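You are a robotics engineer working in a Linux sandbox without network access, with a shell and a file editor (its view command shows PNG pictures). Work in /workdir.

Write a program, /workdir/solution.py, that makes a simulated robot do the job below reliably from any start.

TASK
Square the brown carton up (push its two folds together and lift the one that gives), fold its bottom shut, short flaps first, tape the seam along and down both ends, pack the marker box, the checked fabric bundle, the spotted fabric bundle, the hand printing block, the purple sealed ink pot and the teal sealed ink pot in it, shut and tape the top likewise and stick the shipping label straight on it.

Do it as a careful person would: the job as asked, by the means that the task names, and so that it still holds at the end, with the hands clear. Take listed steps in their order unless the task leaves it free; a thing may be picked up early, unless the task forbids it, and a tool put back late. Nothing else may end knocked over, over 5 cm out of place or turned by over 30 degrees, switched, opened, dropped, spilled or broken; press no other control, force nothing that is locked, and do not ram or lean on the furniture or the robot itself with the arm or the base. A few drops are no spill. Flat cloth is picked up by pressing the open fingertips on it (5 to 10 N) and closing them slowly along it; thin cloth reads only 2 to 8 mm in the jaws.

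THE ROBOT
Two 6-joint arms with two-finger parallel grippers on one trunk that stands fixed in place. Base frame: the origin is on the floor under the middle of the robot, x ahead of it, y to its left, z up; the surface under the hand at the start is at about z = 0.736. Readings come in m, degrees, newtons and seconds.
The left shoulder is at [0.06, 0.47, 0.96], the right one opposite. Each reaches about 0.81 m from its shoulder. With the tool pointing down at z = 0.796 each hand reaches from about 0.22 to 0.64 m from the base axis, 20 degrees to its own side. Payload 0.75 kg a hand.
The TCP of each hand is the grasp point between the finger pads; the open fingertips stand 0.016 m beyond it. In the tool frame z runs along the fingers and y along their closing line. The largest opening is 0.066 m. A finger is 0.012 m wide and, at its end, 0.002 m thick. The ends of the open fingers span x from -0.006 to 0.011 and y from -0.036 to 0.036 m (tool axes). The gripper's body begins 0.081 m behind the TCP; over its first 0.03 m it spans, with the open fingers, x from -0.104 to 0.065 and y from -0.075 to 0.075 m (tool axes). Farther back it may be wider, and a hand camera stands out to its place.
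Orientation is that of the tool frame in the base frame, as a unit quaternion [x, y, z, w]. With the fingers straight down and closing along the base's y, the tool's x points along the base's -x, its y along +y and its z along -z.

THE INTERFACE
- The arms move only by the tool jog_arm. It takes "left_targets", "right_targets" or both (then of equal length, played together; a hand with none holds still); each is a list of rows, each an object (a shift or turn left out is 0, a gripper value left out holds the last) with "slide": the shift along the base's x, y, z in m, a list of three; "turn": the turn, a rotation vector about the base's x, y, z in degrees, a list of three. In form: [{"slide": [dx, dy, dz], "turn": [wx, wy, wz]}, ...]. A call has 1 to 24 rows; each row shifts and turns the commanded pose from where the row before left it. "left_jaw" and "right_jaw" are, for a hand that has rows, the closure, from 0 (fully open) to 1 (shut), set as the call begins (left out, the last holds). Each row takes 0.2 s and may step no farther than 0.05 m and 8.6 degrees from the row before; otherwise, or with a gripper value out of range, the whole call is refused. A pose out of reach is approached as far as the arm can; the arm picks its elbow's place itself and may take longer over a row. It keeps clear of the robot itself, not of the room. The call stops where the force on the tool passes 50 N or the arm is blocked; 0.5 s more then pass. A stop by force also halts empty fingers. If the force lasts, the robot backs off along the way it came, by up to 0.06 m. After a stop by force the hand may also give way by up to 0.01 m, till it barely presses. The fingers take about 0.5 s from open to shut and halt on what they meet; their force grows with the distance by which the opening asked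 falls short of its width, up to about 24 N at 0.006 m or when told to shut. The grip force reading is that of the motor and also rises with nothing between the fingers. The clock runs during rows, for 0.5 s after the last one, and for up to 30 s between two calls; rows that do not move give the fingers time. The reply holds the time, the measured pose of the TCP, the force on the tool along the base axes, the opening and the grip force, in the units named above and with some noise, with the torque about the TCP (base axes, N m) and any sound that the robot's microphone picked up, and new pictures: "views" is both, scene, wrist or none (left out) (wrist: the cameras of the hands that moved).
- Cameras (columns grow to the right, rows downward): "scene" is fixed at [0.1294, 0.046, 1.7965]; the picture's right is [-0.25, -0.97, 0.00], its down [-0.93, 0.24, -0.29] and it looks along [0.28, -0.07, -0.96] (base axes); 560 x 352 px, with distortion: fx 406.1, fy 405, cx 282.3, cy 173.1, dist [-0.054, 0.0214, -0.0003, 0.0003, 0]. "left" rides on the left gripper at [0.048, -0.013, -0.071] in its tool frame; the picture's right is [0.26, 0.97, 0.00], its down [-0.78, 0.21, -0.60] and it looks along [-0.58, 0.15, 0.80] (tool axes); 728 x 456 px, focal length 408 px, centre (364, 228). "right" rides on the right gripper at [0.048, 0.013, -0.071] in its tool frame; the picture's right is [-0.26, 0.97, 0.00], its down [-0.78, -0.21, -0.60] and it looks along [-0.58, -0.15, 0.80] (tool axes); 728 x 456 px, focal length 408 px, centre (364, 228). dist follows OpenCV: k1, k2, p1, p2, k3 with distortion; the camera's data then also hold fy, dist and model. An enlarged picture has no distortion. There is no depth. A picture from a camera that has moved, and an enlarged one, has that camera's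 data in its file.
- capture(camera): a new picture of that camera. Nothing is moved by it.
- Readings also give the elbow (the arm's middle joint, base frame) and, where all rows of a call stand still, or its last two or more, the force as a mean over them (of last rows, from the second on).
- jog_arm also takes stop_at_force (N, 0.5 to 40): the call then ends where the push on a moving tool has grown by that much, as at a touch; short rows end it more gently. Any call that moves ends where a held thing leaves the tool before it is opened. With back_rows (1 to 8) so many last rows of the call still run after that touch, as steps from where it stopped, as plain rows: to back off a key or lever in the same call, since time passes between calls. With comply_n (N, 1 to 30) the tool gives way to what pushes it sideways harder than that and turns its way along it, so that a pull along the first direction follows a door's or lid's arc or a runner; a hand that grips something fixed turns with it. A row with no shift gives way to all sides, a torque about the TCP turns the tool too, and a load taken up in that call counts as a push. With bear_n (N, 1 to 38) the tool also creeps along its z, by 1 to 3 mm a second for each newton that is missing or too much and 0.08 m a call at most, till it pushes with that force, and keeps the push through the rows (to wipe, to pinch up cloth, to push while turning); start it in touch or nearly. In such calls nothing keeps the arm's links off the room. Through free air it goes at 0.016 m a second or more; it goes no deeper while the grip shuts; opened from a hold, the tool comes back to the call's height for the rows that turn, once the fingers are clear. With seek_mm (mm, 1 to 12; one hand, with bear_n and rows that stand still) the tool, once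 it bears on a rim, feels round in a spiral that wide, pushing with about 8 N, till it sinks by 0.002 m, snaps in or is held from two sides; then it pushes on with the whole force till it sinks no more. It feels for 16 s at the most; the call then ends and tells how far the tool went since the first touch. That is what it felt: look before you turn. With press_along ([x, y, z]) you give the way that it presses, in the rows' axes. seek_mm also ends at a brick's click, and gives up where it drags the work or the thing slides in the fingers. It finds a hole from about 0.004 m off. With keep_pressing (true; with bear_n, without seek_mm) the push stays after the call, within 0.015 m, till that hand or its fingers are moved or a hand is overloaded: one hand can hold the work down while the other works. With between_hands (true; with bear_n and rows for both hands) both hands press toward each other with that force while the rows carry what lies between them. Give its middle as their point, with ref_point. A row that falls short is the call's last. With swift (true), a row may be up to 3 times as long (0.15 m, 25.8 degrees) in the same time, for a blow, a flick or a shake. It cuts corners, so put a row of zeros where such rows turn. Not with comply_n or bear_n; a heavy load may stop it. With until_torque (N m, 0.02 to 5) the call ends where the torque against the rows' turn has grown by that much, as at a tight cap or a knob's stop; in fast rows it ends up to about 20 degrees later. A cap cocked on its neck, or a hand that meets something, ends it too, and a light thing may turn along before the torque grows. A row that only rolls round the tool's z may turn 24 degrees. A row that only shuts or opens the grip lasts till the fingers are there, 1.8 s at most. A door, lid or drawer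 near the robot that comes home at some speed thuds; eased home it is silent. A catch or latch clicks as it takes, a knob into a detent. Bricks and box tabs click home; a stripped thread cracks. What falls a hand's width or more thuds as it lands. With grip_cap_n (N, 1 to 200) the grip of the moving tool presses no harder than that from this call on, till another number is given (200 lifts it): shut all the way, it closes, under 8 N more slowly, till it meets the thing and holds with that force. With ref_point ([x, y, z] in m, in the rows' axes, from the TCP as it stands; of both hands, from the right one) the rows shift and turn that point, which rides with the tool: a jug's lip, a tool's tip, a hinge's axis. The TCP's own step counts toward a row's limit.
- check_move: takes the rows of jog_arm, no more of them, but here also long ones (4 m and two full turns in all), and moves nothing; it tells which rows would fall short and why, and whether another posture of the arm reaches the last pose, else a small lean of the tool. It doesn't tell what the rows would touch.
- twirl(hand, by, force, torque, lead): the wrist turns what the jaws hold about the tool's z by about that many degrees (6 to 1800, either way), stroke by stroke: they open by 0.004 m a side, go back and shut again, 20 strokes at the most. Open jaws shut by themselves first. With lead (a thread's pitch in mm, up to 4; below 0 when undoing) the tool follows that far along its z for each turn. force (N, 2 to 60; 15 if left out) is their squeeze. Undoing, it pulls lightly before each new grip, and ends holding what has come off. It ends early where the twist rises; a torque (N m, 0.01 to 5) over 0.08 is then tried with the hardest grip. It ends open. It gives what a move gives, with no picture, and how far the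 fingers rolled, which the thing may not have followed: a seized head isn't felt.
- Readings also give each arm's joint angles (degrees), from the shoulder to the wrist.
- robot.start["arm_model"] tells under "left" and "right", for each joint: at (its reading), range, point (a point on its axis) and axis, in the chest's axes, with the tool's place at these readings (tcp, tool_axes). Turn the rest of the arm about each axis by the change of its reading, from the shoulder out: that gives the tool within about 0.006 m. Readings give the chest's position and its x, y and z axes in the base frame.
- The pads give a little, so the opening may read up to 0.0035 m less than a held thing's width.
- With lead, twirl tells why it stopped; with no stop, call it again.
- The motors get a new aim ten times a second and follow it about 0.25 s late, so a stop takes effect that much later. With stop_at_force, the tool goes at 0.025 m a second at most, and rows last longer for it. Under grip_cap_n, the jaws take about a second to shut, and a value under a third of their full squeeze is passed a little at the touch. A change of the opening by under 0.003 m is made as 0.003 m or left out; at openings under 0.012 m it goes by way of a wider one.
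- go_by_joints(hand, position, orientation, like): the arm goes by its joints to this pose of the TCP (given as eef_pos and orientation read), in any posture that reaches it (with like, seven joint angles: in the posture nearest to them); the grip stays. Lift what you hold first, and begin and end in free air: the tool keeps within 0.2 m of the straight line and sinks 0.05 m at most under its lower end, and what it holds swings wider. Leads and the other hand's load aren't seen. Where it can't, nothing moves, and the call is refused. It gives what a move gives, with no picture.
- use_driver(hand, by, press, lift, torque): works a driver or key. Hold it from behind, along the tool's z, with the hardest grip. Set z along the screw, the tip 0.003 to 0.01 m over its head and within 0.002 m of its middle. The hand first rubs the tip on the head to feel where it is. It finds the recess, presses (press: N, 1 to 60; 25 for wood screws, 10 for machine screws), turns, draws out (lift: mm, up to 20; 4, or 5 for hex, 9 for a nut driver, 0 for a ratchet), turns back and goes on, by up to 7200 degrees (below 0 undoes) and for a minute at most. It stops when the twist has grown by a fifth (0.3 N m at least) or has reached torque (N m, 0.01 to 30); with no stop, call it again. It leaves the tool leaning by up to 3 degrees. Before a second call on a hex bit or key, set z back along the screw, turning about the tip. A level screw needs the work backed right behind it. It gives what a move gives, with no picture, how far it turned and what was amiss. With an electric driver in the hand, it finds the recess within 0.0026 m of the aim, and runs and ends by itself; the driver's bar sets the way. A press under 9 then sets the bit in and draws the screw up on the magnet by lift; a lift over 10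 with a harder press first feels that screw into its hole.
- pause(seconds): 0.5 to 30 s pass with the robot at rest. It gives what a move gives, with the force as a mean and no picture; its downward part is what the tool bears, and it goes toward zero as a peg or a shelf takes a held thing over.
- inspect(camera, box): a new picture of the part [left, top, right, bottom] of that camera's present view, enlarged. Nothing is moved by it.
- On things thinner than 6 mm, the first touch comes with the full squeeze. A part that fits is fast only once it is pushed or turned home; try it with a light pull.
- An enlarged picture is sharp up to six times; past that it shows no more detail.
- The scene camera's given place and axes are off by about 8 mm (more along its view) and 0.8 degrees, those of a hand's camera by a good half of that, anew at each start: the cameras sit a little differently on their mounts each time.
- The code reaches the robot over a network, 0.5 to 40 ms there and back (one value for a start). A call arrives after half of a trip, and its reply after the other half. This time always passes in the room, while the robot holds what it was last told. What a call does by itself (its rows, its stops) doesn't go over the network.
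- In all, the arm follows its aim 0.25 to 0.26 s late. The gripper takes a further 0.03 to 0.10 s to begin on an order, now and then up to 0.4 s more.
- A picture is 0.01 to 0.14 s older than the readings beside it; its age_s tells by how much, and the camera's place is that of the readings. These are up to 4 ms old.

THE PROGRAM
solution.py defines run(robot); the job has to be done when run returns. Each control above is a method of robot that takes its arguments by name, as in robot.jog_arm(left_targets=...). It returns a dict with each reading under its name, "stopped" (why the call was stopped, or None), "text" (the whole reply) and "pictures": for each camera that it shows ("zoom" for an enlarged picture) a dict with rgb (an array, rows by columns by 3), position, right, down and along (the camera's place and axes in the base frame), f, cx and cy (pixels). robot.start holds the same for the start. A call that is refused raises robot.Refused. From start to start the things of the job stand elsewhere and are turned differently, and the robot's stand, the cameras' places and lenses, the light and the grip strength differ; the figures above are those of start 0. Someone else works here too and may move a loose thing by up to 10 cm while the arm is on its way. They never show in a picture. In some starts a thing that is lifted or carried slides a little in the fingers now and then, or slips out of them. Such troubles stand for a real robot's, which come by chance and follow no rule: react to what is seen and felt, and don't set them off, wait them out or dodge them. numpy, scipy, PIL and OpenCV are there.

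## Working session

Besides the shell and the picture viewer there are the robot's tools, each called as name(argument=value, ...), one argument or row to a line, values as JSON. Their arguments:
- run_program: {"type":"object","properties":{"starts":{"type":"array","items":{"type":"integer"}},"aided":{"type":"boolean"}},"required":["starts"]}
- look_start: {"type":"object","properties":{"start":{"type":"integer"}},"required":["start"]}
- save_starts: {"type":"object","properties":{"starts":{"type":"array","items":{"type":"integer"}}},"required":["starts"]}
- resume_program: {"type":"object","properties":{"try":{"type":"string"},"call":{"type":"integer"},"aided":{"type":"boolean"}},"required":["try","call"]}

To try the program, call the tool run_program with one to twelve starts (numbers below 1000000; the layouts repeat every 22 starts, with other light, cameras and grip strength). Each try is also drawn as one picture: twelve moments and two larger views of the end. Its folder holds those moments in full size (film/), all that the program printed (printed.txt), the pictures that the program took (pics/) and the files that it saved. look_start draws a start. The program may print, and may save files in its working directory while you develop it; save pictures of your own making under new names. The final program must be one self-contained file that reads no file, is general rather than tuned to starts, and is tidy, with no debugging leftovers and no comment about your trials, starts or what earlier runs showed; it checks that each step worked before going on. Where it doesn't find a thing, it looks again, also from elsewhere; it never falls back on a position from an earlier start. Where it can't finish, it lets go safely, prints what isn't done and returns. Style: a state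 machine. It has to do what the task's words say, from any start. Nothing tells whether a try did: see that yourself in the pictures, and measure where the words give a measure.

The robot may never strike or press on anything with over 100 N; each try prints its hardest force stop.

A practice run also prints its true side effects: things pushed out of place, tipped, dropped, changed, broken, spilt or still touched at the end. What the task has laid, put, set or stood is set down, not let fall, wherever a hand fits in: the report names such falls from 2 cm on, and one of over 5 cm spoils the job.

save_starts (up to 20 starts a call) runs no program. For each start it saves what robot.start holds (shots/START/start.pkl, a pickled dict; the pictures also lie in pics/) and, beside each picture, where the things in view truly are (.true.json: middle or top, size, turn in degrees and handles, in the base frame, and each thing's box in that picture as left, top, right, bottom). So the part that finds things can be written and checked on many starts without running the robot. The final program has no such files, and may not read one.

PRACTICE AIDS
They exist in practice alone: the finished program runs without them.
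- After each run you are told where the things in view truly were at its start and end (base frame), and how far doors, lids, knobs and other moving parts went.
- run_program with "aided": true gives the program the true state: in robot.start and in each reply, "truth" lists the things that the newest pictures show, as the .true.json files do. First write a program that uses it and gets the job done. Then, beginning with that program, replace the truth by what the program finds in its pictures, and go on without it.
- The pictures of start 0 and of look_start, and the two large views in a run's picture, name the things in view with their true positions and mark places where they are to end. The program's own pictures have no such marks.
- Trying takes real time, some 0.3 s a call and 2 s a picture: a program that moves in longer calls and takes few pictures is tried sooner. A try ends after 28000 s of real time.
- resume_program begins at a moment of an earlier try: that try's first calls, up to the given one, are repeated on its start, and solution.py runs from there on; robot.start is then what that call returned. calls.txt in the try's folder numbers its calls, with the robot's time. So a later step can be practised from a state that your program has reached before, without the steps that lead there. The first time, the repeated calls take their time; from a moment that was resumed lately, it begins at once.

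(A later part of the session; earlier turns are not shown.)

```bash
cd /workdir; wc -l src/*.py; cat src/60_job.py
```

```text
  225 src/10_geometry.py
  327 src/20_rig.py
  164 src/30_calibration.py
  124 src/40_sight.py
   64 src/45_things.py
  159 src/50_carton.py
  675 src/60_job.py
 1738 total


# ----------------------------------------------------------------- the job

def raised(side, q, height):
    """The posture with the wrist that much higher, drawn in if need be, and with its joints unchanged."""
    wrist = linkage(side, q)[2][3] + height * UP - shoulder(side)
    surplus = max(norm(level(wrist)) - math.sqrt(0.575 ** 2 - wrist[2] ** 2), 0)
    return np.r_[posture(side, tool_pose(side, q).moved(height * UP - surplus * unit(level(wrist))))[:3], q[3:]]


class Job:
    """A state machine: each state is a method that does one step, checks it and returns the next state."""

    def __init__(self, robot):
        self.rig = Rig(robot)
        self.left, self.right = self.rig.arms
        self.goods, self.gun, self.label = goods(), tape_gun(), shipping_label()
        self.table = TABLE
        self.edge = self.carton = self.crease_site = self.folding_sites = self.taping_sites = None
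        self.gun_in_hand = self.gun_rest = self.pick = None
        self.crease_strength = 1.25
        self.tries, self.remedy = Counter(), None

    def run(self):
        state = self.get_ready
        while state:
            state = self.step(state)

    def step(self, state):
        try:
            return state()
        except Trouble as trouble:
            print(f"{state.__name__}: {trouble}")
            self.tries[state.__name__] += 1
            return self.remedy if self.tries[state.__name__] < 4 else None

    # ---- looking

    def park(self, *arms):
        for arm in arms:
            arm.relax()
        self.rig.swing({arm: PARKED for arm in arms})

    def rise(self, arm, height=0.23):
        """Raise a hand's fingertips straight up to a height above the table."""
        arm.relax()
        rise = self.table + height - arm.goal.at(*TIP)[2]
        if rise > 0:
            steps = np.linspace(0, rise, int(rise / 0.015) + 2)[1:]
            self.rig.play({arm: [raised(arm.side, arm.goal_q, step) for step in steps]})

    def views_of_table(self, arm, near):
        """One view after another: from above, then from a free hand in other postures."""
        if near:
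            yield self.rig.overlook(near.p, 0.2)
        for y in (0.35, 0, 0.6, -0.35):
            yield self.rig.overlook(vec(0.48, y * arm.side, self.table), 0.26)
        for q in SURVEY[[13, 4, 12, 6]]:
            self.rig.swing({arm: q})
            view = self.rig.look(arm)
            self.park(arm)
            yield view

    def find(self, thing, arm, height=0.0):
        for view in self.views_of_table(arm, thing.pose):
            pose = thing.search(view, arm.table + height)
            if pose:
                middle = pose.at(*(thing.low + thing.high) / 2)
                close = self.rig.overlook(middle, 0.07 + norm(thing.high - thing.low) / 2)
                thing.pose = thing.refine([view, close], pose)
                return
        raise Trouble(f"the {thing.name} is not to be seen")

    def confirm(self, thing, arm):
        """Make sure, from a hand about to take a thing, that it still lies where it was seen."""
        view = self.rig.look(arm)
        pose = thing.refine([view], thing.pose)
        if share(view, thing.colours, outline(view, thing.at(pose))) < 0.2 or norm(pose.p - thing.pose.p) > 0.012:
            raise Trouble(f"the {thing.name} has been moved")

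    def check_carton(self, view, pieces):
        region = outline(view, pieces)
        bare = cv2.erode(np.uint8(view.painted("table")), np.ones((7, 7), np.uint8))
        if share(view, CARD, region) < 0.3 or bare[region > 0].mean() > 0.03:
            raise Trouble("the carton is not as it should be")

    def see_flat_carton(self):
        view = self.rig.overlook(vec(0.45, 0, self.table), 0.4)
        spots = blobs(view, ("card",), self.table, 0.35)
        if not len(spots):
            raise Trouble("the carton is not to be seen")
        x, y, yaw = fit([view], ("card",), lambda *place: flat_carton(*place, self.table), (*spots[0, :2], 0), (0.03, 0.03, 12))
        self.carton = Carton(lying(x, y, self.table, yaw, 2), 2, False)
        self.check_carton(view, self.carton.pieces())
        return view

    def see_lying_carton(self, middle, *corner):
        def carton(x, y, yaw, corner=90):
            return Carton(lying(x, y, self.table, yaw, max(corner, 2)), max(corner, 2), self.carton.upright)

        view = self.rig.overlook(middle, 0.28)
        self.carton = carton(*fit([view], CARD, lambda *numbers: carton(*numbers).pieces(),
                                  (*middle[:2], 0, *corner), (0.02, 0.02, 6, 8)[:3 + len(corner)]))
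        self.check_carton(view, self.carton.pieces())

    def see_carton(self, folds=(0, 0, 0, 0), sheared=False):
        """Find the standing carton near where it was."""
        def carton(x, y, yaw, corner=90):
            return Carton(placed(x, y, self.table, yaw), corner, self.carton.upright)

        view, count = self.rig.overlook(self.carton.middle, 0.23), 3 + sheared
        if sheared:
            self.carton = max(map(self.carton.sheared, range(15, 100, 5)),
                              key=lambda option: np.vdot(view.evidence(CARD), outline(view, option.pieces(folds))))
        guess, steps = (*self.carton.pose.p[:2], self.carton.pose.yaw, self.carton.corner), (0.012, 0.012, 5, 6)
        self.carton = carton(*fit([view], CARD, lambda *numbers: carton(*numbers).pieces(folds), guess[:count], steps[:count]))
        self.check_carton(view, self.carton.pieces(folds))
        return view

    # ---- getting ready

    def get_ready(self):
        rig = self.rig
        for arm in rig.arms:
            rig.go_by_joints(arm, PARKED)
        hand_views = calibrate(rig)
        view = self.see_flat_carton()
        guess = (*self.carton.middle[:2], bearing(-self.carton.pose.R[:, 2]), TABLE)
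        self.table = fit([view] + hand_views[6:12] + hand_views[20:26], ("card",), flat_carton, guess, (0.004, 0.004, 1, 0.006))[3] + 0.002
        self.left.table = self.right.table = self.table
        self.edge = table_edge(view, self.table)
        return self.take_stock

    def take_stock(self):
        """Find all things, and choose where the carton is to stand."""
        for thing in self.goods:
            self.find(thing, self.left)
        self.find(self.gun, self.right, GUN_HEIGHT)
        self.find(self.label, self.right, LABEL_HEIGHT)
        edge = self.edge.at(0, -self.edge.p[1] - 0.08, 0)[0]
        ahead = np.clip(edge + 0.12, 0.41, 0.45) - shoulder(-1)[0]
        self.taping_sites = []
        for reach in (0.548, 0.575):
            aside = min(math.sqrt(reach ** 2 - ahead ** 2), 0.43)
            self.taping_sites.append(placed(*(shoulder(-1)[:2] + (ahead, aside)), self.table, atan2(aside, ahead)))

        def room(y):
            crease = vec(0.45, y, self.table + BOARD)
            folds = crease + np.array(list(itertools.product(np.linspace(-0.14, 0.14, 15), (-2 * HALF_WIDE, 2 * HALF_LONG), [0])))
            return min(self.room(folds), self.room_at_folds(crease, 0), 0.03) - 0.01 * abs(y + 0.05)

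        self.crease_site = vec(0.45, max(np.arange(-0.15, 0.03, 0.005), key=room), BOARD)
        ahead = np.clip(edge + 0.1, 0.385, 0.42)
        self.folding_sites = [placed(ahead, min(self.crease_site[1], -0.045), self.table, -4),
                              placed(ahead, 0.6 * (ahead - 0.385), self.table, 2)]
        return self.line_up

    def room(self, points, but=None):
        """How far some points keep from the loose things on the table."""
        return clearance(points, [piece for thing in (*self.goods, self.gun) if thing is not but for piece in thing.at(thing.pose)])

    def room_at_folds(self, crease, yaw):
        return self.room(np.vstack([pose.points(hand_points(WIDE)) for pose in straddle(crease, yaw, 2, 0.008)]))

    # ---- opening the carton

    def feel_table(self, poses):
        """Lower the outer fingertips onto the table and note its height for each hand."""
        for depth in np.arange(0.003, 0.02, 0.0025):
            self.rig.move({arm: pose.moved(-depth * UP) for arm, pose in poses.items()}, speed=0.02)
            for arm in poses:
                arm.table = arm.pose.at(*arm.push_point)[2]
            poses = {arm: pose for arm, pose in poses.items() if arm.lag()[2] > -0.004}
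            if not poses:
                break
        felt = [arm.table for arm in self.rig.arms]
        if poses or np.abs(np.subtract(felt, self.table)).max() > 0.0075:
            self.left.table = self.right.table = self.table
            raise Trouble("the fingers did not come down on the table")
        self.table = np.mean(felt)

    def at_folds(self, crease, yaw, corner=2, gap=0.0):
        return {arm: pose.moved(arm.table * UP) for arm, pose in zip(self.rig.arms, straddle(crease, yaw, corner, gap))}

    def squeeze(self, stations, force, seat=0, speed=0.06):
        """Push the folds together, and toward the crease that the carton rests on, while the hands go through
        stations (crease, yaw, corner); gives their distance."""
        arms, poses = self.rig.arms, [self.at_folds(*station) for station in stations]
        crease, yaw = stations[-1][:2]
        for arm in arms:
            down_the_wall = unit(crease + arm.table * UP - poses[-1][arm].at(*arm.push_point))
            arm.push = seat * down_the_wall - arm.side * force * heading(yaw + 90)
        self.rig.move({arm: [pose[arm] for pose in poses] for arm in arms}, speed=speed)
        return norm(np.subtract(*(arm.pose.at(*arm.push_point) for arm in arms)))

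    def line_up(self):
        """Take the flat carton between the hands, where they have room, and slide it straight before the robot."""
        rig, arms, site = self.rig, self.rig.arms, self.crease_site
        self.see_flat_carton()
        yaw = bearing(-self.carton.pose.R[:, 2])
        crease = level(self.carton.middle) - (HALF_LONG - HALF_WIDE) * heading(yaw + 90) + BOARD * UP

        def room(along):
            places = (crease + along * heading(yaw), yaw), (site + along * X, 0)
            return min(0.012, *(self.room_at_folds(p + self.table * UP, turn) for p, turn in places)) - 0.02 * abs(along)

        along = max(np.arange(-0.1, 0.041, 0.01), key=room)
        crease, end = crease + along * heading(yaw), site + along * X
        for arm in arms:
            arm.push_point = TIP + arm.side * WIDE / 2 * Y
        over = self.at_folds(crease + 0.1 * UP, yaw, gap=0.008)
        rig.swing({arm: posture(arm.side, pose) for arm, pose in over.items()}, jaws=dict.fromkeys(arms, WIDE))
        rig.settle(*arms, within=0.002)
        rig.move(self.at_folds(crease + 0.01 * UP, yaw, gap=0.008), speed=0.06)
        rig.settle(*arms)
        self.feel_table({arm: pose.moved((arm.table - pose.at(*arm.push_point)[2]) * UP) for arm, pose in over.items()})
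        rig.move(self.at_folds(crease + 0.001 * UP, yaw, gap=0.008), speed=0.02)
        rig.move(self.at_folds(crease, yaw), speed=0.02)
        self.squeeze([(crease, yaw)], 4)
        span = self.squeeze([(crease + (end - crease) * done, yaw * (1 - done)) for done in np.linspace(0.2, 1, 5)], 4, speed=0.03)
        if abs(span - 2 * (HALF_LONG + HALF_WIDE)) > 0.009:
            raise Trouble("the carton is not between the hands")
        for arm in arms:
            arm.relax()
        for place in (end, site):
            rig.move(self.at_folds(place, 0, gap=0.005), speed=0.04)
        return self.square_up

    def square_up(self):
        """Push the two folds together, lift them until the carton is past square, and lay it down again."""
        rig, arms = self.rig, self.rig.arms

        def squeeze(corners, force, seat=0):
            return self.squeeze([(self.crease_site, 0, corner) for corner in corners], force, seat)

        rig.settle(*arms)
        flat = [squeeze([2], force) for force in (0, 6, 13, 19)][-1]
        for corner, force in ((5, 19), (7, 19), (10, 19), (14, 16), (18, 13)):
            squeeze([corner], force)
        if flat - squeeze([22], 10) < 0.003:
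            squeeze([14, 7, 2], 5)
            raise Trouble("the folds do not give")
        squeeze([30, 38], 5, 5)
        squeeze([50, 62, 75], 2, 8)
        squeeze(range(78, 124, 9), 2, 8)
        if all(arm.lag() @ unit(arm.push) > -0.008 for arm in arms):
            squeeze(range(120, 49, -14), 1, 8)
        for arm in arms:
            arm.relax()
        rig.move({arm: [arm.goal.moved(vec(0, 0.02 * arm.side, 0)), arm.goal.moved(vec(0, 0.06 * arm.side, 0.025))] for arm in arms}, speed=0.05)
        rig.move({arm: arm.goal.moved(0.13 * UP) for arm in arms})
        self.park(*arms)
        self.see_lying_carton(self.crease_site + vec(0, 0.05, self.table + 0.05), 33)
        return self.stand_up

    def stand_up(self):
        """Take the lying carton by the upper flap of its near end and stand it on its far end."""
        rig, right = self.rig, self.right
        square = self.carton.sheared(90)
        pinch = square.back_pinch(-28)
        pinch = pinch.moved((square.back_pinch(0).p[2] - pinch.p[2]) * UP)
        before = pinch.moved(-0.055 * pinch.R[:, 2])
        rig.swing({right: posture(-1, before.moved(0.1 * UP), -1)}, jaws={right: 0.056})
        rig.move({right: before})
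        rig.move({right: pinch}, speed=0.08)
        rig.grip({right: SHUT})
        self.check_pinch(right)
        rig.move({right: square.back_pinch(-18)}, speed=0.05)
        site = self.folding_sites[self.carton.upright]
        site = site.moved((right.table - site.p[2]) * UP)
        rig.cross(right, standing_track(right.goal_q, self.carton, site))
        rig.settle(right)
        self.carton = square._replace(pose=site)
        rig.move({right: [self.carton.back_pinch(0).moved(height * UP) for height in (0.008, -0.002)]}, speed=0.03)
        self.check_pinch(right)
        self.see_carton(sheared=not self.carton.upright)
        return self.let_go if self.carton.upright else self.push_square

    @staticmethod
    def check_pinch(arm):
        if not 0.0012 < arm.opening < 0.008:
            raise Trouble(f"the {arm.name} hand does not hold the flap")

    # ---- folding the flaps

    def bend(self, stroke, folds, brace=None):
        """Fold a flap with the force that its crease takes, while the other hand braces the carton against it."""
        arm = stroke.arm
        for fold in folds:
            outward, force = stroke.flap.outward(fold), stroke.force(fold) * self.crease_strength
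            arm.push_point, arm.push = TIP + stroke.aside * Y, -force * outward
            goals, ways = {arm: stroke.pose(fold)}, {arm: -outward}
            if brace:
                brace.push_point, brace.push = brace.goal.local(stroke.point(fold)), force * level(outward)
                goals[brace], ways[brace] = brace.goal, level(outward)
            self.rig.move(goals, speed=0.04)
< truncated lines 307-373 >
....moved(0.06 * UP)}, jaws={right: 0.036})
        rig.move({right: pinch}, speed=0.06)
        rig.grip({right: SHUT})
        self.check_pinch(right)
        start = self.carton.pose
        site = site.moved((start.p[2] - site.p[2]) * UP)
        way = [start.toward(site, done).moved(0.008 * UP) for done in np.linspace(0, 1, 7)] + [site]
        left.relax()
        rig.move({arm: [pose.then(start.inverse().then(arm.goal)) for pose in way] for arm in rig.arms}, speed=0.05)
        left.relax(-6 * UP)
        rig.hold(left)
        self.check_pinch(left)
        rig.grip({right: 0.036})
        rig.move({right: [right.goal.moved(0.055 * UP), right.goal.moved(site.R @ vec(-0.04, 0, 0.055))]}, speed=0.08)
        self.carton = self.carton._replace(pose=site)
        self.see_carton((88, 88, LEVERED, 0))
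        return self.fold_front

    def fold_front(self):
        rig, left, right = self.rig, self.left, self.right
        stroke = Stroke(right, self.carton.flaps[FRONT], 0.062, -0.04, self.carton.pose.R @ pitched(heading(35), 50))
        rig.move({right: [stroke.pose(0, 0.03).moved(0.03 * UP), stroke.pose(0, 0.02), stroke.pose(0, 0.002)]}, speed=0.1, jaws={right: SHUT})
        self.bend(stroke, range(15, 91, 15), left)
        right.relax(-18 * UP)
        rig.hold(left, right, rows=2)
        return self.fold_back

    def fold_back(self):
        """Let the back flap go, shut it from outside and hold both long flaps down with the left hand."""
        rig, left, right = self.rig, self.left, self.right
        back = self.carton.flaps[BACK]
        rig.move({left: left.goal.swung(back.hinge, back.axis, 22 - LEVERED)}, speed=0.05)
        rig.grip({left: 0.036})
        rig.move({left: [left.goal.moved(self.carton.pose.R @ vec(-0.012, 0.075, height)) for height in (0.04, 0.07)]}, speed=0.08)
        self.see_carton((90, 90, 21, 90))
        axes = self.carton.pose.R
        stroke = Stroke(left, self.carton.flaps[BACK], 0.066, -0.05, axes @ pitched(-Y, 35), 0.019)
        rig.swing({left: posture(1, stroke.pose(15, 0.01).moved(axes @ vec(0, 0.16, 0.06)))}, speed=0.1)
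        rig.move({left: [stroke.pose(15, 0.01).moved(axes @ vec(0, 0.05, 0.05)), stroke.pose(15, 0.01)]}, speed=0.08)
        self.bend(stroke, (45, 60, 75, 90))
        left.push_point = TIP
        left.relax(-15 * UP)
        right.relax()
        rig.hold(left, right, rows=2)
        rig.move({right: right.goal.moved(axes @ vec(-0.03, -0.05, 0.08))})
        self.park(right)
        self.see_carton((90,) * 4)
        return self.take_gun

    # ---- taping

    def take_gun(self):
        rig, right = self.rig, self.right
        self.find(self.gun, right, GUN_HEIGHT)
        grip = self.gun.pose.then(GUN_GRIP)

        def merit(option):
            turn, bend = option
            postures = [posture(-1, grip.swung(grip.p, UP, turn).moved(height * UP), bend) for height in (0, 0.05)]
            return min(6, *(min(ease(q), 110 - abs(q[3] - 30)) for q in postures)) - 0.3 * abs(turn)

        turn, bend = max(itertools.product(range(-12, 13, 2), (1, -1)), key=merit)
        grip = grip.swung(grip.p, UP, turn)
        over = posture(-1, grip.moved(0.05 * UP), bend)
        rig.swing({right: raised(-1, over, 0.15)}, jaws={right: 0.045})
        rig.swing({right: over})
        rig.settle(right)
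        self.confirm(self.gun, right)
        rig.move({right: grip}, speed=0.05)
        rig.grip({right: SHUT})
        self.check_gun()
        self.gun_rest, self.gun_in_hand = over, gun_held()
        rig.move({right: grip.moved(0.05 * UP)}, speed=0.05)
        rig.swing({right: raised(-1, over, 0.2)}, speed=0.12)
        return self.tape_near_end

    def see_gun_in_hand(self):
        """Show the gun to the left hand and to the camera above, and find how it sits in the fingers."""
        rig, right = self.rig, self.right
        rig.swing({right: posture(-1, self.gun_hand(-0.17, 0.025, 0).moved(0.03 * self.carton.pose.R[:, 0]))}, speed=0.1)
        self.check_gun()
        views = [rig.look(self.left), rig.overlook(right.pose.at(*self.gun_in_hand.p), 0.15)]

        def tape(*slip):
            return [right.pose.then(gun_held(*slip)).points(piece) for piece in GUN_TAPE]

        slip = fit(views, ("tape",), tape, (1.5, 0, 0), (3, 0.004, 0.002), stiffness=30, doubt=0.25)
        print("slip", slip)
        self.gun_in_hand = gun_held(*slip)

    def check_gun(self):
        if abs(self.right.opening - HANDLE) > 0.004:
            raise Trouble("the tape gun is not held by its handle")

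    def gun_hand(self, y, z, lean):
        return self.carton.lid.then(gun_taping(y, z, lean)).then(self.gun_in_hand.inverse())

    def move_gun(self, *stations, push=(0, 0, 0), speed=0.05):
        self.right.push_point, self.right.push = self.gun_in_hand.p, self.carton.pose.R @ vec(*push)
        self.rig.move({self.right: [self.gun_hand(*station) for station in stations]}, speed=speed)

    def lay_tape(self, stations, toward):
        """Roll from station to station, pressing harder where no tape is heard to run off."""
        for station in stations:
            for force in (5, 7):
                self.move_gun(station, push=force * toward, speed=0.04)
                if self.rig.heard("rip"):
                    break
            print(force * self.rig.heard("rip"), end=" ")
        print()

    def tape_near_end(self):
        self.see_gun_in_hand()
        wall = -HALF_LONG - BOARD - ROLLER
        self.move_gun((wall - 0.016, 0, -5), (wall - 0.008, -0.05, -5))
        self.rig.settle(self.right)
        self.lay_tape([(wall, z, -5) for z in (-0.05, -0.03, -0.012)], Y)
        self.move_gun((wall - 0.002, 0.018, -5), (-0.108, 0.018, -5))
        return self.tape_seam

    def tape_seam(self):
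        """Tape half of the seam, which then holds the flaps, and the rest with the left hand out of the way."""
        rig, left, lid = self.rig, self.left, self.carton.lid
        self.lay_tape([(y, ROLLER, -7) for y in np.linspace(-0.108, 0.01, 7)], -UP)
        steady = lid.then(touching(vec(0.066, 0.088, 0), UP, pitched(heading(-150), 42)))
        left.relax()
        rig.move({left: left.goal.moved(0.01 * UP)}, speed=0.03)
        rig.move({left: [left.goal.moved(lid.R @ vec(0.01, 0.05, 0.04)), steady.moved(0.015 * UP)]}, jaws={left: SHUT})
        rig.move({left: steady}, speed=0.04)
        left.push = -16 * UP
        rig.hold(left)
        self.move_gun((0.01, 0.04, -7))
        self.flip_wrist(self.gun_hand(0.01, 0.04, 14))
        self.move_gun((0.02, 0.016, 14))
        self.lay_tape([(y, ROLLER, 14) for y in np.linspace(0.03, 0.11, 5)], -UP)
        return self.tape_far_end

    def flip_wrist(self, goal):
        """Bend the right wrist the other way while the roller stays put; its joints cannot roll the whole seam."""
        right, roller = self.right, self.gun_in_hand.p
        start, end = right.goal_q, posture(-1, goal, -1)
        roll = (start[3] + start[5] + end[3] + end[5]) / 2
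        bends = start[3:], (start[3], 8, roll - start[3]), (start[3], -8, roll - start[3]), (end[3], -8, roll - end[3]), end[3:]
        wrists = np.vstack([np.linspace(*bends[:2], 8), np.linspace(*bends[2:4], 20), np.linspace(*bends[3:], 8)])
        track = [np.r_[optimize.least_squares(lambda q: tool_pose(-1, np.r_[q, wrist]).at(*roller) - goal.at(*roller),
                                              start[:3]).x, wrist] for wrist in wrists]
        self.rig.play({right: track[:8]})
        self.rig.go_by_joints(right, track[8])
        self.rig.play({right: track[8:]})
        self.rig.settle(right)

    def tape_far_end(self):
        wall = HALF_LONG + BOARD + ROLLER
        self.move_gun((0.11, 0.02, 14), (wall + 0.004, 0.02, 25), (wall + 0.004, 0, 52))
        self.rig.settle(self.right)
        self.lay_tape([(wall, z, 55) for z in (-0.011, -0.03, -0.05)], -Y)
        self.move_gun((wall, -0.045, 40), push=-2 * Y)
        self.move_gun((wall + 0.015, -0.05, 30), (wall + 0.015, 0.03, 25))
        self.move_gun((0.08, 0.1, 14), speed=0.1)
        return self.put_gun_back

    def put_gun_back(self):
        rig, left, right = self.rig, self.left, self.right
        left.relax()
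        rig.move({left: [left.goal.moved(0.01 * UP), left.goal.moved(self.carton.pose.R @ vec(0, 0.05, 0.08))]}, speed=0.08)
        over = self.gun_rest
        rig.swing({right: raised(-1, over, 0.2), left: PARKED}, speed=0.12)
        rig.swing({right: over}, speed=0.12)
        rig.settle(right)
        rig.move({right: right.goal.moved(-0.05 * UP)}, speed=0.04)
        rig.grip({right: 0.045})
        rig.move({right: right.goal.moved(0.05 * UP)}, speed=0.08)
        rig.swing({right: raised(-1, over, 0.15)})
        self.park(right)
        self.see_carton((90,) * 4)
        return self.turn_straight

    # ---- turning the carton over

    def carry_between(self, hold, way, push, bend):
        """Take the carton between the hands, as `hold` places them, through a list of frames and let it go."""
        rig, arms = self.rig, self.rig.arms

        def hands(pose, gap=0.0):
            return {arm: hold(arm.side, pose, gap) for arm in arms}

        rig.swing({arm: posture(arm.side, pose, bend) for arm, pose in hands(way[0].moved(0.11 * UP), 0.03).items()})
        rig.move(hands(way[0], 0.015), speed=0.1)
        rig.settle(*arms, within=0.002)
        rig.move(hands(way[0]), speed=0.02)
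        for pose in way:
            for arm in arms:
                arm.push_point, arm.push = TIP, arm.side * pose.R @ push
            rig.move(hands(pose), speed=0.04)
        for arm in arms:
            arm.relax()
        rig.move(hands(way[-1], 0.02), speed=0.03)
        rig.move(hands(way[-1].moved(0.1 * UP), 0.03))
        self.park(*arms)

    def turn_straight(self):
        """Turn the carton on the table until its front faces the robot."""
        start, end = self.carton.pose, placed(self.folding_sites[0].p[0], -0.05, self.table, 8)
        self.rig.grip(dict.fromkeys(self.rig.arms, WIDE))
        self.carry_between(at_corners, [start.toward(end, done) for done in np.linspace(0, 1, 6)], -3 * heading(50), 1)
        self.carton = self.carton._replace(pose=end)
        self.see_carton((90,) * 4)
        return self.lay_over

    def lay_over(self):
        """Lift the carton between two fingertips near its front, so that it swings onto its back, and lay it down."""
        ahead, height = 0.064, 0.124
        start = self.carton.pose.then(placed(-ahead, 0, height, 0))
        end = placed(0.42, -0.05, self.table + HALF_WIDE + BOARD + ahead, 0)
        top = start.toward(end, 0.7)
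        self.rig.grip(dict.fromkeys(self.rig.arms, SHUT))
        self.carry_between(at_ends, [start, top.moved((self.table + 0.21 - top.p[2]) * UP), end], -4.5 * Y, -1)
        self.carton = self.carton._replace(upright=True)
        self.see_lying_carton(end.at(TUBE / 2 - FLAP - height, 0, -ahead))
        return self.stand_up

    # ---- packing

    def let_go(self):
        rig, right = self.rig, self.right
        rig.grip({right: 0.046})
        rig.move({right: [right.goal.moved(self.carton.pose.R @ shift) for shift in (vec(0, -0.035, 0.06), vec(-0.03, -0.1, 0.07))]}, speed=0.08)
        self.park(right)
        return self.take_good

    def choose_grip(self, good):
        """The hand's pose on a good that is easy to reach and keeps clear of all round it."""
        hand, carton = hand_points(good.gape), [np.vstack(self.carton.pieces())]

        def grip(turn, skew, roll):
            return good.pose.then(placed(0, 0, 0, turn)).then(good.grip(skew, roll))

        def merit(option):
            pose, (_, skew, roll) = grip(*option), option
            q = posture(1, pose)
            handy = min(ease(q), 3) - 0.3 * abs(skew) - 0.6 * abs(roll) - 0.01 * abs(q[5] + 40)
            if handy < -25:
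                return handy - 100
            return handy + 1500 * min(self.room(pose.points(hand), good), clearance(pose.points(hand), carton) - 0.006, 0.004)

        skews, rolls = (range(-20, 21, 5), range(-8, 9, 4)) if good.period > 15 else ([0], [0])
        return grip(*max(itertools.product(range(0, 360, good.period), skews, rolls), key=merit))

    def take_good(self):
        rig, left, good = self.rig, self.left, self.goods[0]
        self.remedy = self.leave_good
        self.see_carton()
        self.find(good, left)
        grip = self.pick = self.choose_grip(good)
        over = posture(1, grip.moved(0.045 * UP))
        rig.swing({left: raised(1, over, 0.17)}, jaws={left: good.gape})
        rig.swing({left: over})
        rig.settle(left)
        self.confirm(good, left)
        rig.move({left: grip}, speed=0.05)
        rig.settle(left, within=0.002, tries=1)
        rig.grip({left: SHUT}, grip_cap_n=10)
        self.check_good()
        rig.move({left: grip.moved(0.045 * UP)}, speed=0.05)
        self.check_good()
        rig.swing({left: raised(1, over, 0.19)}, speed=0.12)
        return self.stow_good

    def leave_good(self):
        """Put back what the left hand still holds, and clear the view."""
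        rig, left = self.rig, self.left
        if left.holds:
            if norm(left.goal.p - self.pick.p) > 0.06:
                over = posture(1, self.pick.moved(0.045 * UP))
                self.rise(left)
                rig.swing({left: raised(1, over, 0.19)}, speed=0.12)
                rig.swing({left: over}, speed=0.12)
            rig.move({left: self.pick}, speed=0.04)
            rig.grip({left: self.goods[0].gape})
        self.rise(left)
        self.park(left)
        return self.take_good

    def check_good(self):
        if abs(self.left.opening - self.goods[0].width + 0.002) > 0.006:
            raise Trouble(f"the {self.goods[0].name} is not in the hand")

    def stow_good(self):
        rig, left, good, carton = self.rig, self.left, self.goods[0], self.carton.pose
        hand = carton.then(good.stowed())
        inward = carton.R @ (-0.25 * good.slot.p[1] * Y)
        entry = tip_at(carton.at(0, 0.025 - good.along, 0.23), carton.R @ pitched(-Y, good.lean + 12))
        rig.swing({left: posture(1, entry)}, speed=0.12)
        rig.move({left: hand.moved(inward + 0.12 * UP)}, speed=0.06)
        rig.settle(left)
        self.check_good()
        for height in (0.09, 0.07, 0.05, 0.03, 0.01):
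            rig.move({left: hand.moved(inward * min(1, height / 0.1) + height * UP)}, speed=0.05)
            print("      lag", (left.lag() * 1000).round())
        rig.move({left: hand.moved(-0.001 * UP)}, speed=0.02)
        rig.settle(left, within=0.002, tries=1)
        self.check_good()
        rig.grip({left: good.width + 0.009}, grip_cap_n=200)
        rig.move({left: [hand.moved(inward * 0.5 + 0.05 * UP), hand.moved(inward + 0.12 * UP), entry]}, speed=0.07)
        self.park(left)
        self.goods.pop(0)
        self.tries.clear()
        return self.take_good if self.goods else None


def run(robot):
    Job(robot).run()
```

resume_program(
  try="090_start1",
  call=487,
  aided=true,
)

```text
start 1: the program ran to its end; ended at 804 s after 162 calls; force stops 0; side effects: none; picture: runs/091_start1/film.png
truly, at the start (base frame, m): brown carton middle [0.454, 0.067, 0.736], turned -85.0 degrees; marker box middle [0.611, 0.305, 0.744], turned -89.0 degrees; brown carton inside top [0.41, 0.064, 0.822], turned -85.0 degrees; checked fabric bundle middle [0.352, 0.35, 0.75], turned -80.0 degrees; spotted fabric bundle middle [0.496, 0.361, 0.75], turned -80.0 degrees; hand printing block middle [0.514, 0.263, 0.755], turned -77.0 degrees; sealed ink pot middle [0.335, 0.248, 0.754], turned -65.0 degrees; sealed ink pot middle [0.424, 0.255, 0.754], turned -65.0 degrees; shipping label middle [0.492, -0.471, 0.809], turned -85.0 degrees; brown carton back bottom flap middle [0.374, -0.11, 0.745], turned to 0.0 degrees (shut 90.0, open 0.0); brown carton back wall middle [0.468, -0.102, 0.745], turned to 178.0 degrees (shut 90.0, open 0.0); brown carton front bottom flap middle [0.361, 0.06, 0.736], turned to 0.0 degrees (shut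 90.0, open 0.0); brown carton left bottom flap middle [0.362, 0.095, 0.743], turned to 0.0 degrees (shut 90.0, open 0.0); brown carton left wall middle [0.452, 0.102, 0.743], turned to 2.0 degrees (shut 90.0, open 0.0); brown carton back top flap middle [0.561, -0.095, 0.745], turned to 0.0 degrees (shut 90.0, open 0.0); tissue paper pack middle [0.536, 0.56, 0.749], turned -83.0 degrees
truly, at the end (base frame, m): brown carton middle [0.375, -0.007, 0.786], turned -81.0 degrees; marker box middle [0.34, -0.074, 0.751], turned -76.0 degrees; brown carton inside top [0.29, -0.021, 0.742], turned -81.0 degrees; checked fabric bundle middle [0.322, 0.036, 0.757], turned -170.0 degrees; hand printing block middle [0.287, -0.08, 0.762], turned -72.0 degrees; sealed ink pot middle [0.424, 0.255, 0.754], turned -65.0 degrees; shipping label middle [0.492, -0.471, 0.809], turned -85.0 degrees; label feeder middle [0.518, -0.469, 0.771], turned -85.0 degrees; brown carton right top flap middle [0.31, -0.147, 0.876], turned to -3.3 degrees (shut 90.0, open 0.0); tissue paper pack middle [0.536, 0.56, 0.749], turned -83.0 degrees
truly, parts that move: brown carton back bottom flap turns from 90 (shut) to 0 (open) degrees: 0 at the start, 0 to 90.1 on the way, 90.1 at the end; brown carton back wall turns from 90 (shut) to 0 (open) degrees: 178 at the start, 92.2 to 178 on the way, 92.2 at the end; brown carton front bottom flap turns from 90 (shut) to 0 (open) degrees: 0 at the start, 0 to 90.1 on the way, 90.1 at the end; brown carton left bottom flap turns from 90 (shut) to 0 (open) degrees: 0 at the start, 0 to 89.8 on the way, 89.8 at the end; brown carton left wall turns from 90 (shut) to 0 (open) degrees: 2 at the start, 2 to 87.8 on the way, 87.8 at the end; brown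 carton back top flap turns from 90 (shut) to 0 (open) degrees: 0 at the start, 0 to 120.3 on the way, 66.7 at the end; brown carton left top flap turns from 90 (shut) to 0 (open) degrees: -0.9 at the start, -0.9 to -0.9 on the way, -0.9 at the end; brown carton front top flap turns from 90 (shut) to 0 (open) degrees: -0.3 at the start, -0.5 to -0.3 on the way, -0.5 at the end
```

```bash
cd /workdir; cat dev/last.sh; dev/last.sh 70; sed -n 305,375p src/60_job.py
```

```text
#!/bin/bash
cd /workdir; n=$(ls runs | sort | tail -1 | cut -d_ -f1); for d in runs/${n}_*; do echo "--- $d"; grep -v '^ *$' $d/dev.txt | sed 's/  */ /g' | tail -${1:-1000}; done
--- runs/091_start1
== 495 take_good3 t=589 k=0.72
 card 0.81 table 0.019 496 seen [ 0.389 -0.006] 2 th 90/None err [-173. -9. 1.] -0.2 t90 
 spotted fabric bundle scene err [-2. 0.] 0 hand err [1. 0.] -1 share 0.56
== 510 stow_good2 t=608 k=0.72
 lag [ 2. -1. 0.]
 lag [ 3. -1. -0.]
 lag [ 1. 1. -1.]
 lag [-0. 1. -2.]
 lag [-0. 0. -0.]
 in: mark [ 37. -57. 18.] 0 chec [37. 56. 24.] 0 spot [-37. 58. 24.] 0 
== 524 take_good4 t=631 k=0.72
 card 0.74 table 0.034 525 seen [ 0.389 -0.006] 2 th 90/None err [-173. -9. 1.] -0.2 t90 
 hand printing block scene err [-0. 0.] 0 hand err [ 1. -2.] 0 share 0.98
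== 538 stow_good3 t=648 k=0.72
 lag [ 0. -1. 0.]
 lag [-0. -1. -0.]
 lag [-1. -1. -1.]
 lag [-0. -1. 1.]
 lag [ 1. -3. 4.]
 in: mark [ 38. -57. 18.] 0 chec [37. 56. 24.] 0 spot [-37. 58. 24.] 0 hand [ 29. -35. 49.] 0 
== 555 take_good5 t=674 k=0.72
 card 0.78 table 0.035 556 seen [ 0.389 -0.006] 2 th 90/None err [-173. -9. 1.] -0.2 t90 
 purple ink pot scene err [ 0. -1.] -28 hand err [ 3. -7.] -20 share 0.93
== 566 stow_good4 t=690 k=0.72
 lag [-1. 0. 1.]
 lag [-1. 0. -0.]
 lag [-1. 1. 1.]
 lag [-2. 1. 0.]
 lag [-2. 3. -7.]
577 NOTE left hand out of reach, approached as far as the arm can: row 1 (row 1: the arm can't take that pose from this posture; short by 0.0 m and 7.0 degrees)
stow_good: a pose was out of reach
== 578 leave_good1 t=706 k=0.72
== 580 take_good6 t=713 k=0.72
 card 0.75 table 0.035 581 seen [ 0.389 -0.006] 2 th 90/None err [-173. -9. 1.] -0.2 t90 
 purple ink pot scene err [-62. -29.] -44 hand err [-53. -19.] -43 share 0.00
take_good: the purple ink pot has been moved
== 590 leave_good2 t=722 k=0.72
== 592 take_good7 t=730 k=0.72
 card 0.80 table 0.009 593 seen [ 0.29 -0.026] 10 th 90/None err [-171. -34. 1.] 0.8 t90 rt-3
take_good: the purple ink pot is not to be seen
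== 610 leave_good3 t=754 k=0.72
== 611 take_good8 t=755 k=0.72
 card 0.80 table 0.009 612 seen [ 0.289 -0.026] 10 th 90/None err [-171. -34. 1.] 0.7 t90 rt-3
take_good: the purple ink pot is not to be seen
== 629 leave_good4 t=779 k=0.72
== 630 take_good9 t=780 k=0.72
 card 0.80 table 0.009 631 seen [ 0.289 -0.026] 10 th 90/None err [-171. -34. 1.] 0.7 t90 rt-3
take_good: the purple ink pot is not to be seen
 rt-3
end 649
        rig, left, right = self.rig, self.left, self.right
        square, held = self.carton.sheared(90), right.goal
        flap, back = square.flaps[LEFT], square.flaps[BACK]
        stroke, lever, depth = Stroke(left, flap, 0.03, -0.02, pitched(flap.inward, STRADDLE)), HALF_WIDE + 0.02, 0.007
        gap = 0.025 + lever * max(cos(self.carton.corner) / sin(self.carton.corner), 0)
        rig.swing({left: posture(1, stroke.pose(0, gap).moved(0.08 * UP), -1)}, jaws={left: SHUT})
        for firmer in range(1, 5):
            rig.move({left: stroke.pose(0, gap), right: held.swung(back.hinge, back.axis, -4).moved(0.003 * UP)}, speed=0.08)
            rig.move({left: stroke.pose(0, -depth)}, speed=0.05)
            rig.move({right: held.swung(back.hinge, back.axis, 1 + firmer).moved(-0.002 * firmer * UP)}, speed=0.03)
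            gap = 0.025
            rig.move({left: stroke.pose(0, gap)}, speed=0.08)
            self.see_carton(sheared=True)
            if abs(self.carton.corner - 90) < 2.5:
                return self.fold_left
            depth += lever * sin(np.clip(90 - self.carton.corner, -5, 5))
        raise Trouble("the carton does not stay square")

    def fold_left(self):
        """Shut the left flap with one finger, the jaws astride the back flap, and then pinch that flap."""
        rig, left, right = self.rig, self.left, self.right
        self.carton = self.carton.sheared(90)
        flap = self.carton.flaps[LEFT]
        stroke = Stroke(left, flap, 0.05, HALF_WIDE - 0.022, pitched(flap.inward, STRADDLE), -0.022)
        rig.move({left: stroke.pose(0, 0.02)}, jaws={left: 0.044}, speed=0.08)
        rig.settle(left)
        self.bend(stroke, (0, 15, 30, 45, 60, 75), right)
        rig.move({left: stroke.pose(79), right: right.goal}, speed=0.04)
        rig.settle(left, within=0.002)
        rig.grip({left: SHUT})
        self.check_pinch(left)
        rig.grip({right: 0.046})
        rig.move({right: [right.goal.moved(self.carton.pose.R @ shift) for shift in (vec(0, -0.035, 0.06), vec(-0.03, -0.1, 0.07))]}, speed=0.08)
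        self.park(right)
        self.see_carton((80, 0, 0, 0), sheared=True)
        return self.fold_right

    def fold_right(self):
        """Shut the right flap, and lever the back flap over both short ones so that it holds them down."""
        rig, left, right, axes = self.rig, self.left, self.right, self.carton.pose.R
        stroke = Stroke(right, self.carton.flaps[RIGHT], 0.06, 0.02, axes @ pitched(Y, 64))
        rig.swing({right: posture(-1, stroke.pose(0, 0.02).moved(0.07 * UP))}, jaws={right: SHUT})
        rig.move({right: [stroke.pose(0, 0.02), stroke.pose(0, 0.003)]}, speed=0.08)
        self.bend(stroke, (15, 30, 45, 60, 75, 88), left)
        back = self.carton.flaps[BACK]
        left.push_point, left.push, pinch = left.goal.local(back.hinge), -6 * UP, left.goal
        for fold, torque in ((20, 0.5), (LEVERED, 0.6)):
            left.twist = torque * back.axis
            rig.move({left: pinch.swung(back.hinge, back.axis, fold)}, speed=0.04)
        self.check_pinch(left)
        right.relax()
        rig.move({right: [right.goal.moved(axes @ shift) for shift in (vec(0, -0.02, 0.025), vec(-0.01, -0.08, 0.04), vec(-0.01, -0.08, 0.11))]}, speed=0.08)
        return self.carry_over

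    def carry_over(self):
        """Carry the carton by its long flaps to where the tape gun can get round it."""
        rig, left, right = self.rig, self.left, self.right
        self.see_carton((88, 88, LEVERED, 0))
        site, pinch = self.taping_sites[self.carton.upright], self.carton.pinch(-1)
        rig.move({right: pinch.moved(0.06 * UP)}, jaws={right: 0.036})
        rig.move({right: pinch}, speed=0.06)
        rig.grip({right: SHUT})
        self.check_pinch(right)
        start = self.carton.pose
        site = site.moved((start.p[2] - site.p[2]) * UP)
        way = [start.toward(site, done).moved(0.008 * UP) for done in np.linspace(0, 1, 7)] + [site]
        left.relax()
        rig.move({arm: [pose.then(start.inverse().then(arm.goal)) for pose in way] for arm in rig.arms}, speed=0.05)
        left.relax(-6 * UP)
        rig.hold(left)
        self.check_pinch(left)
```

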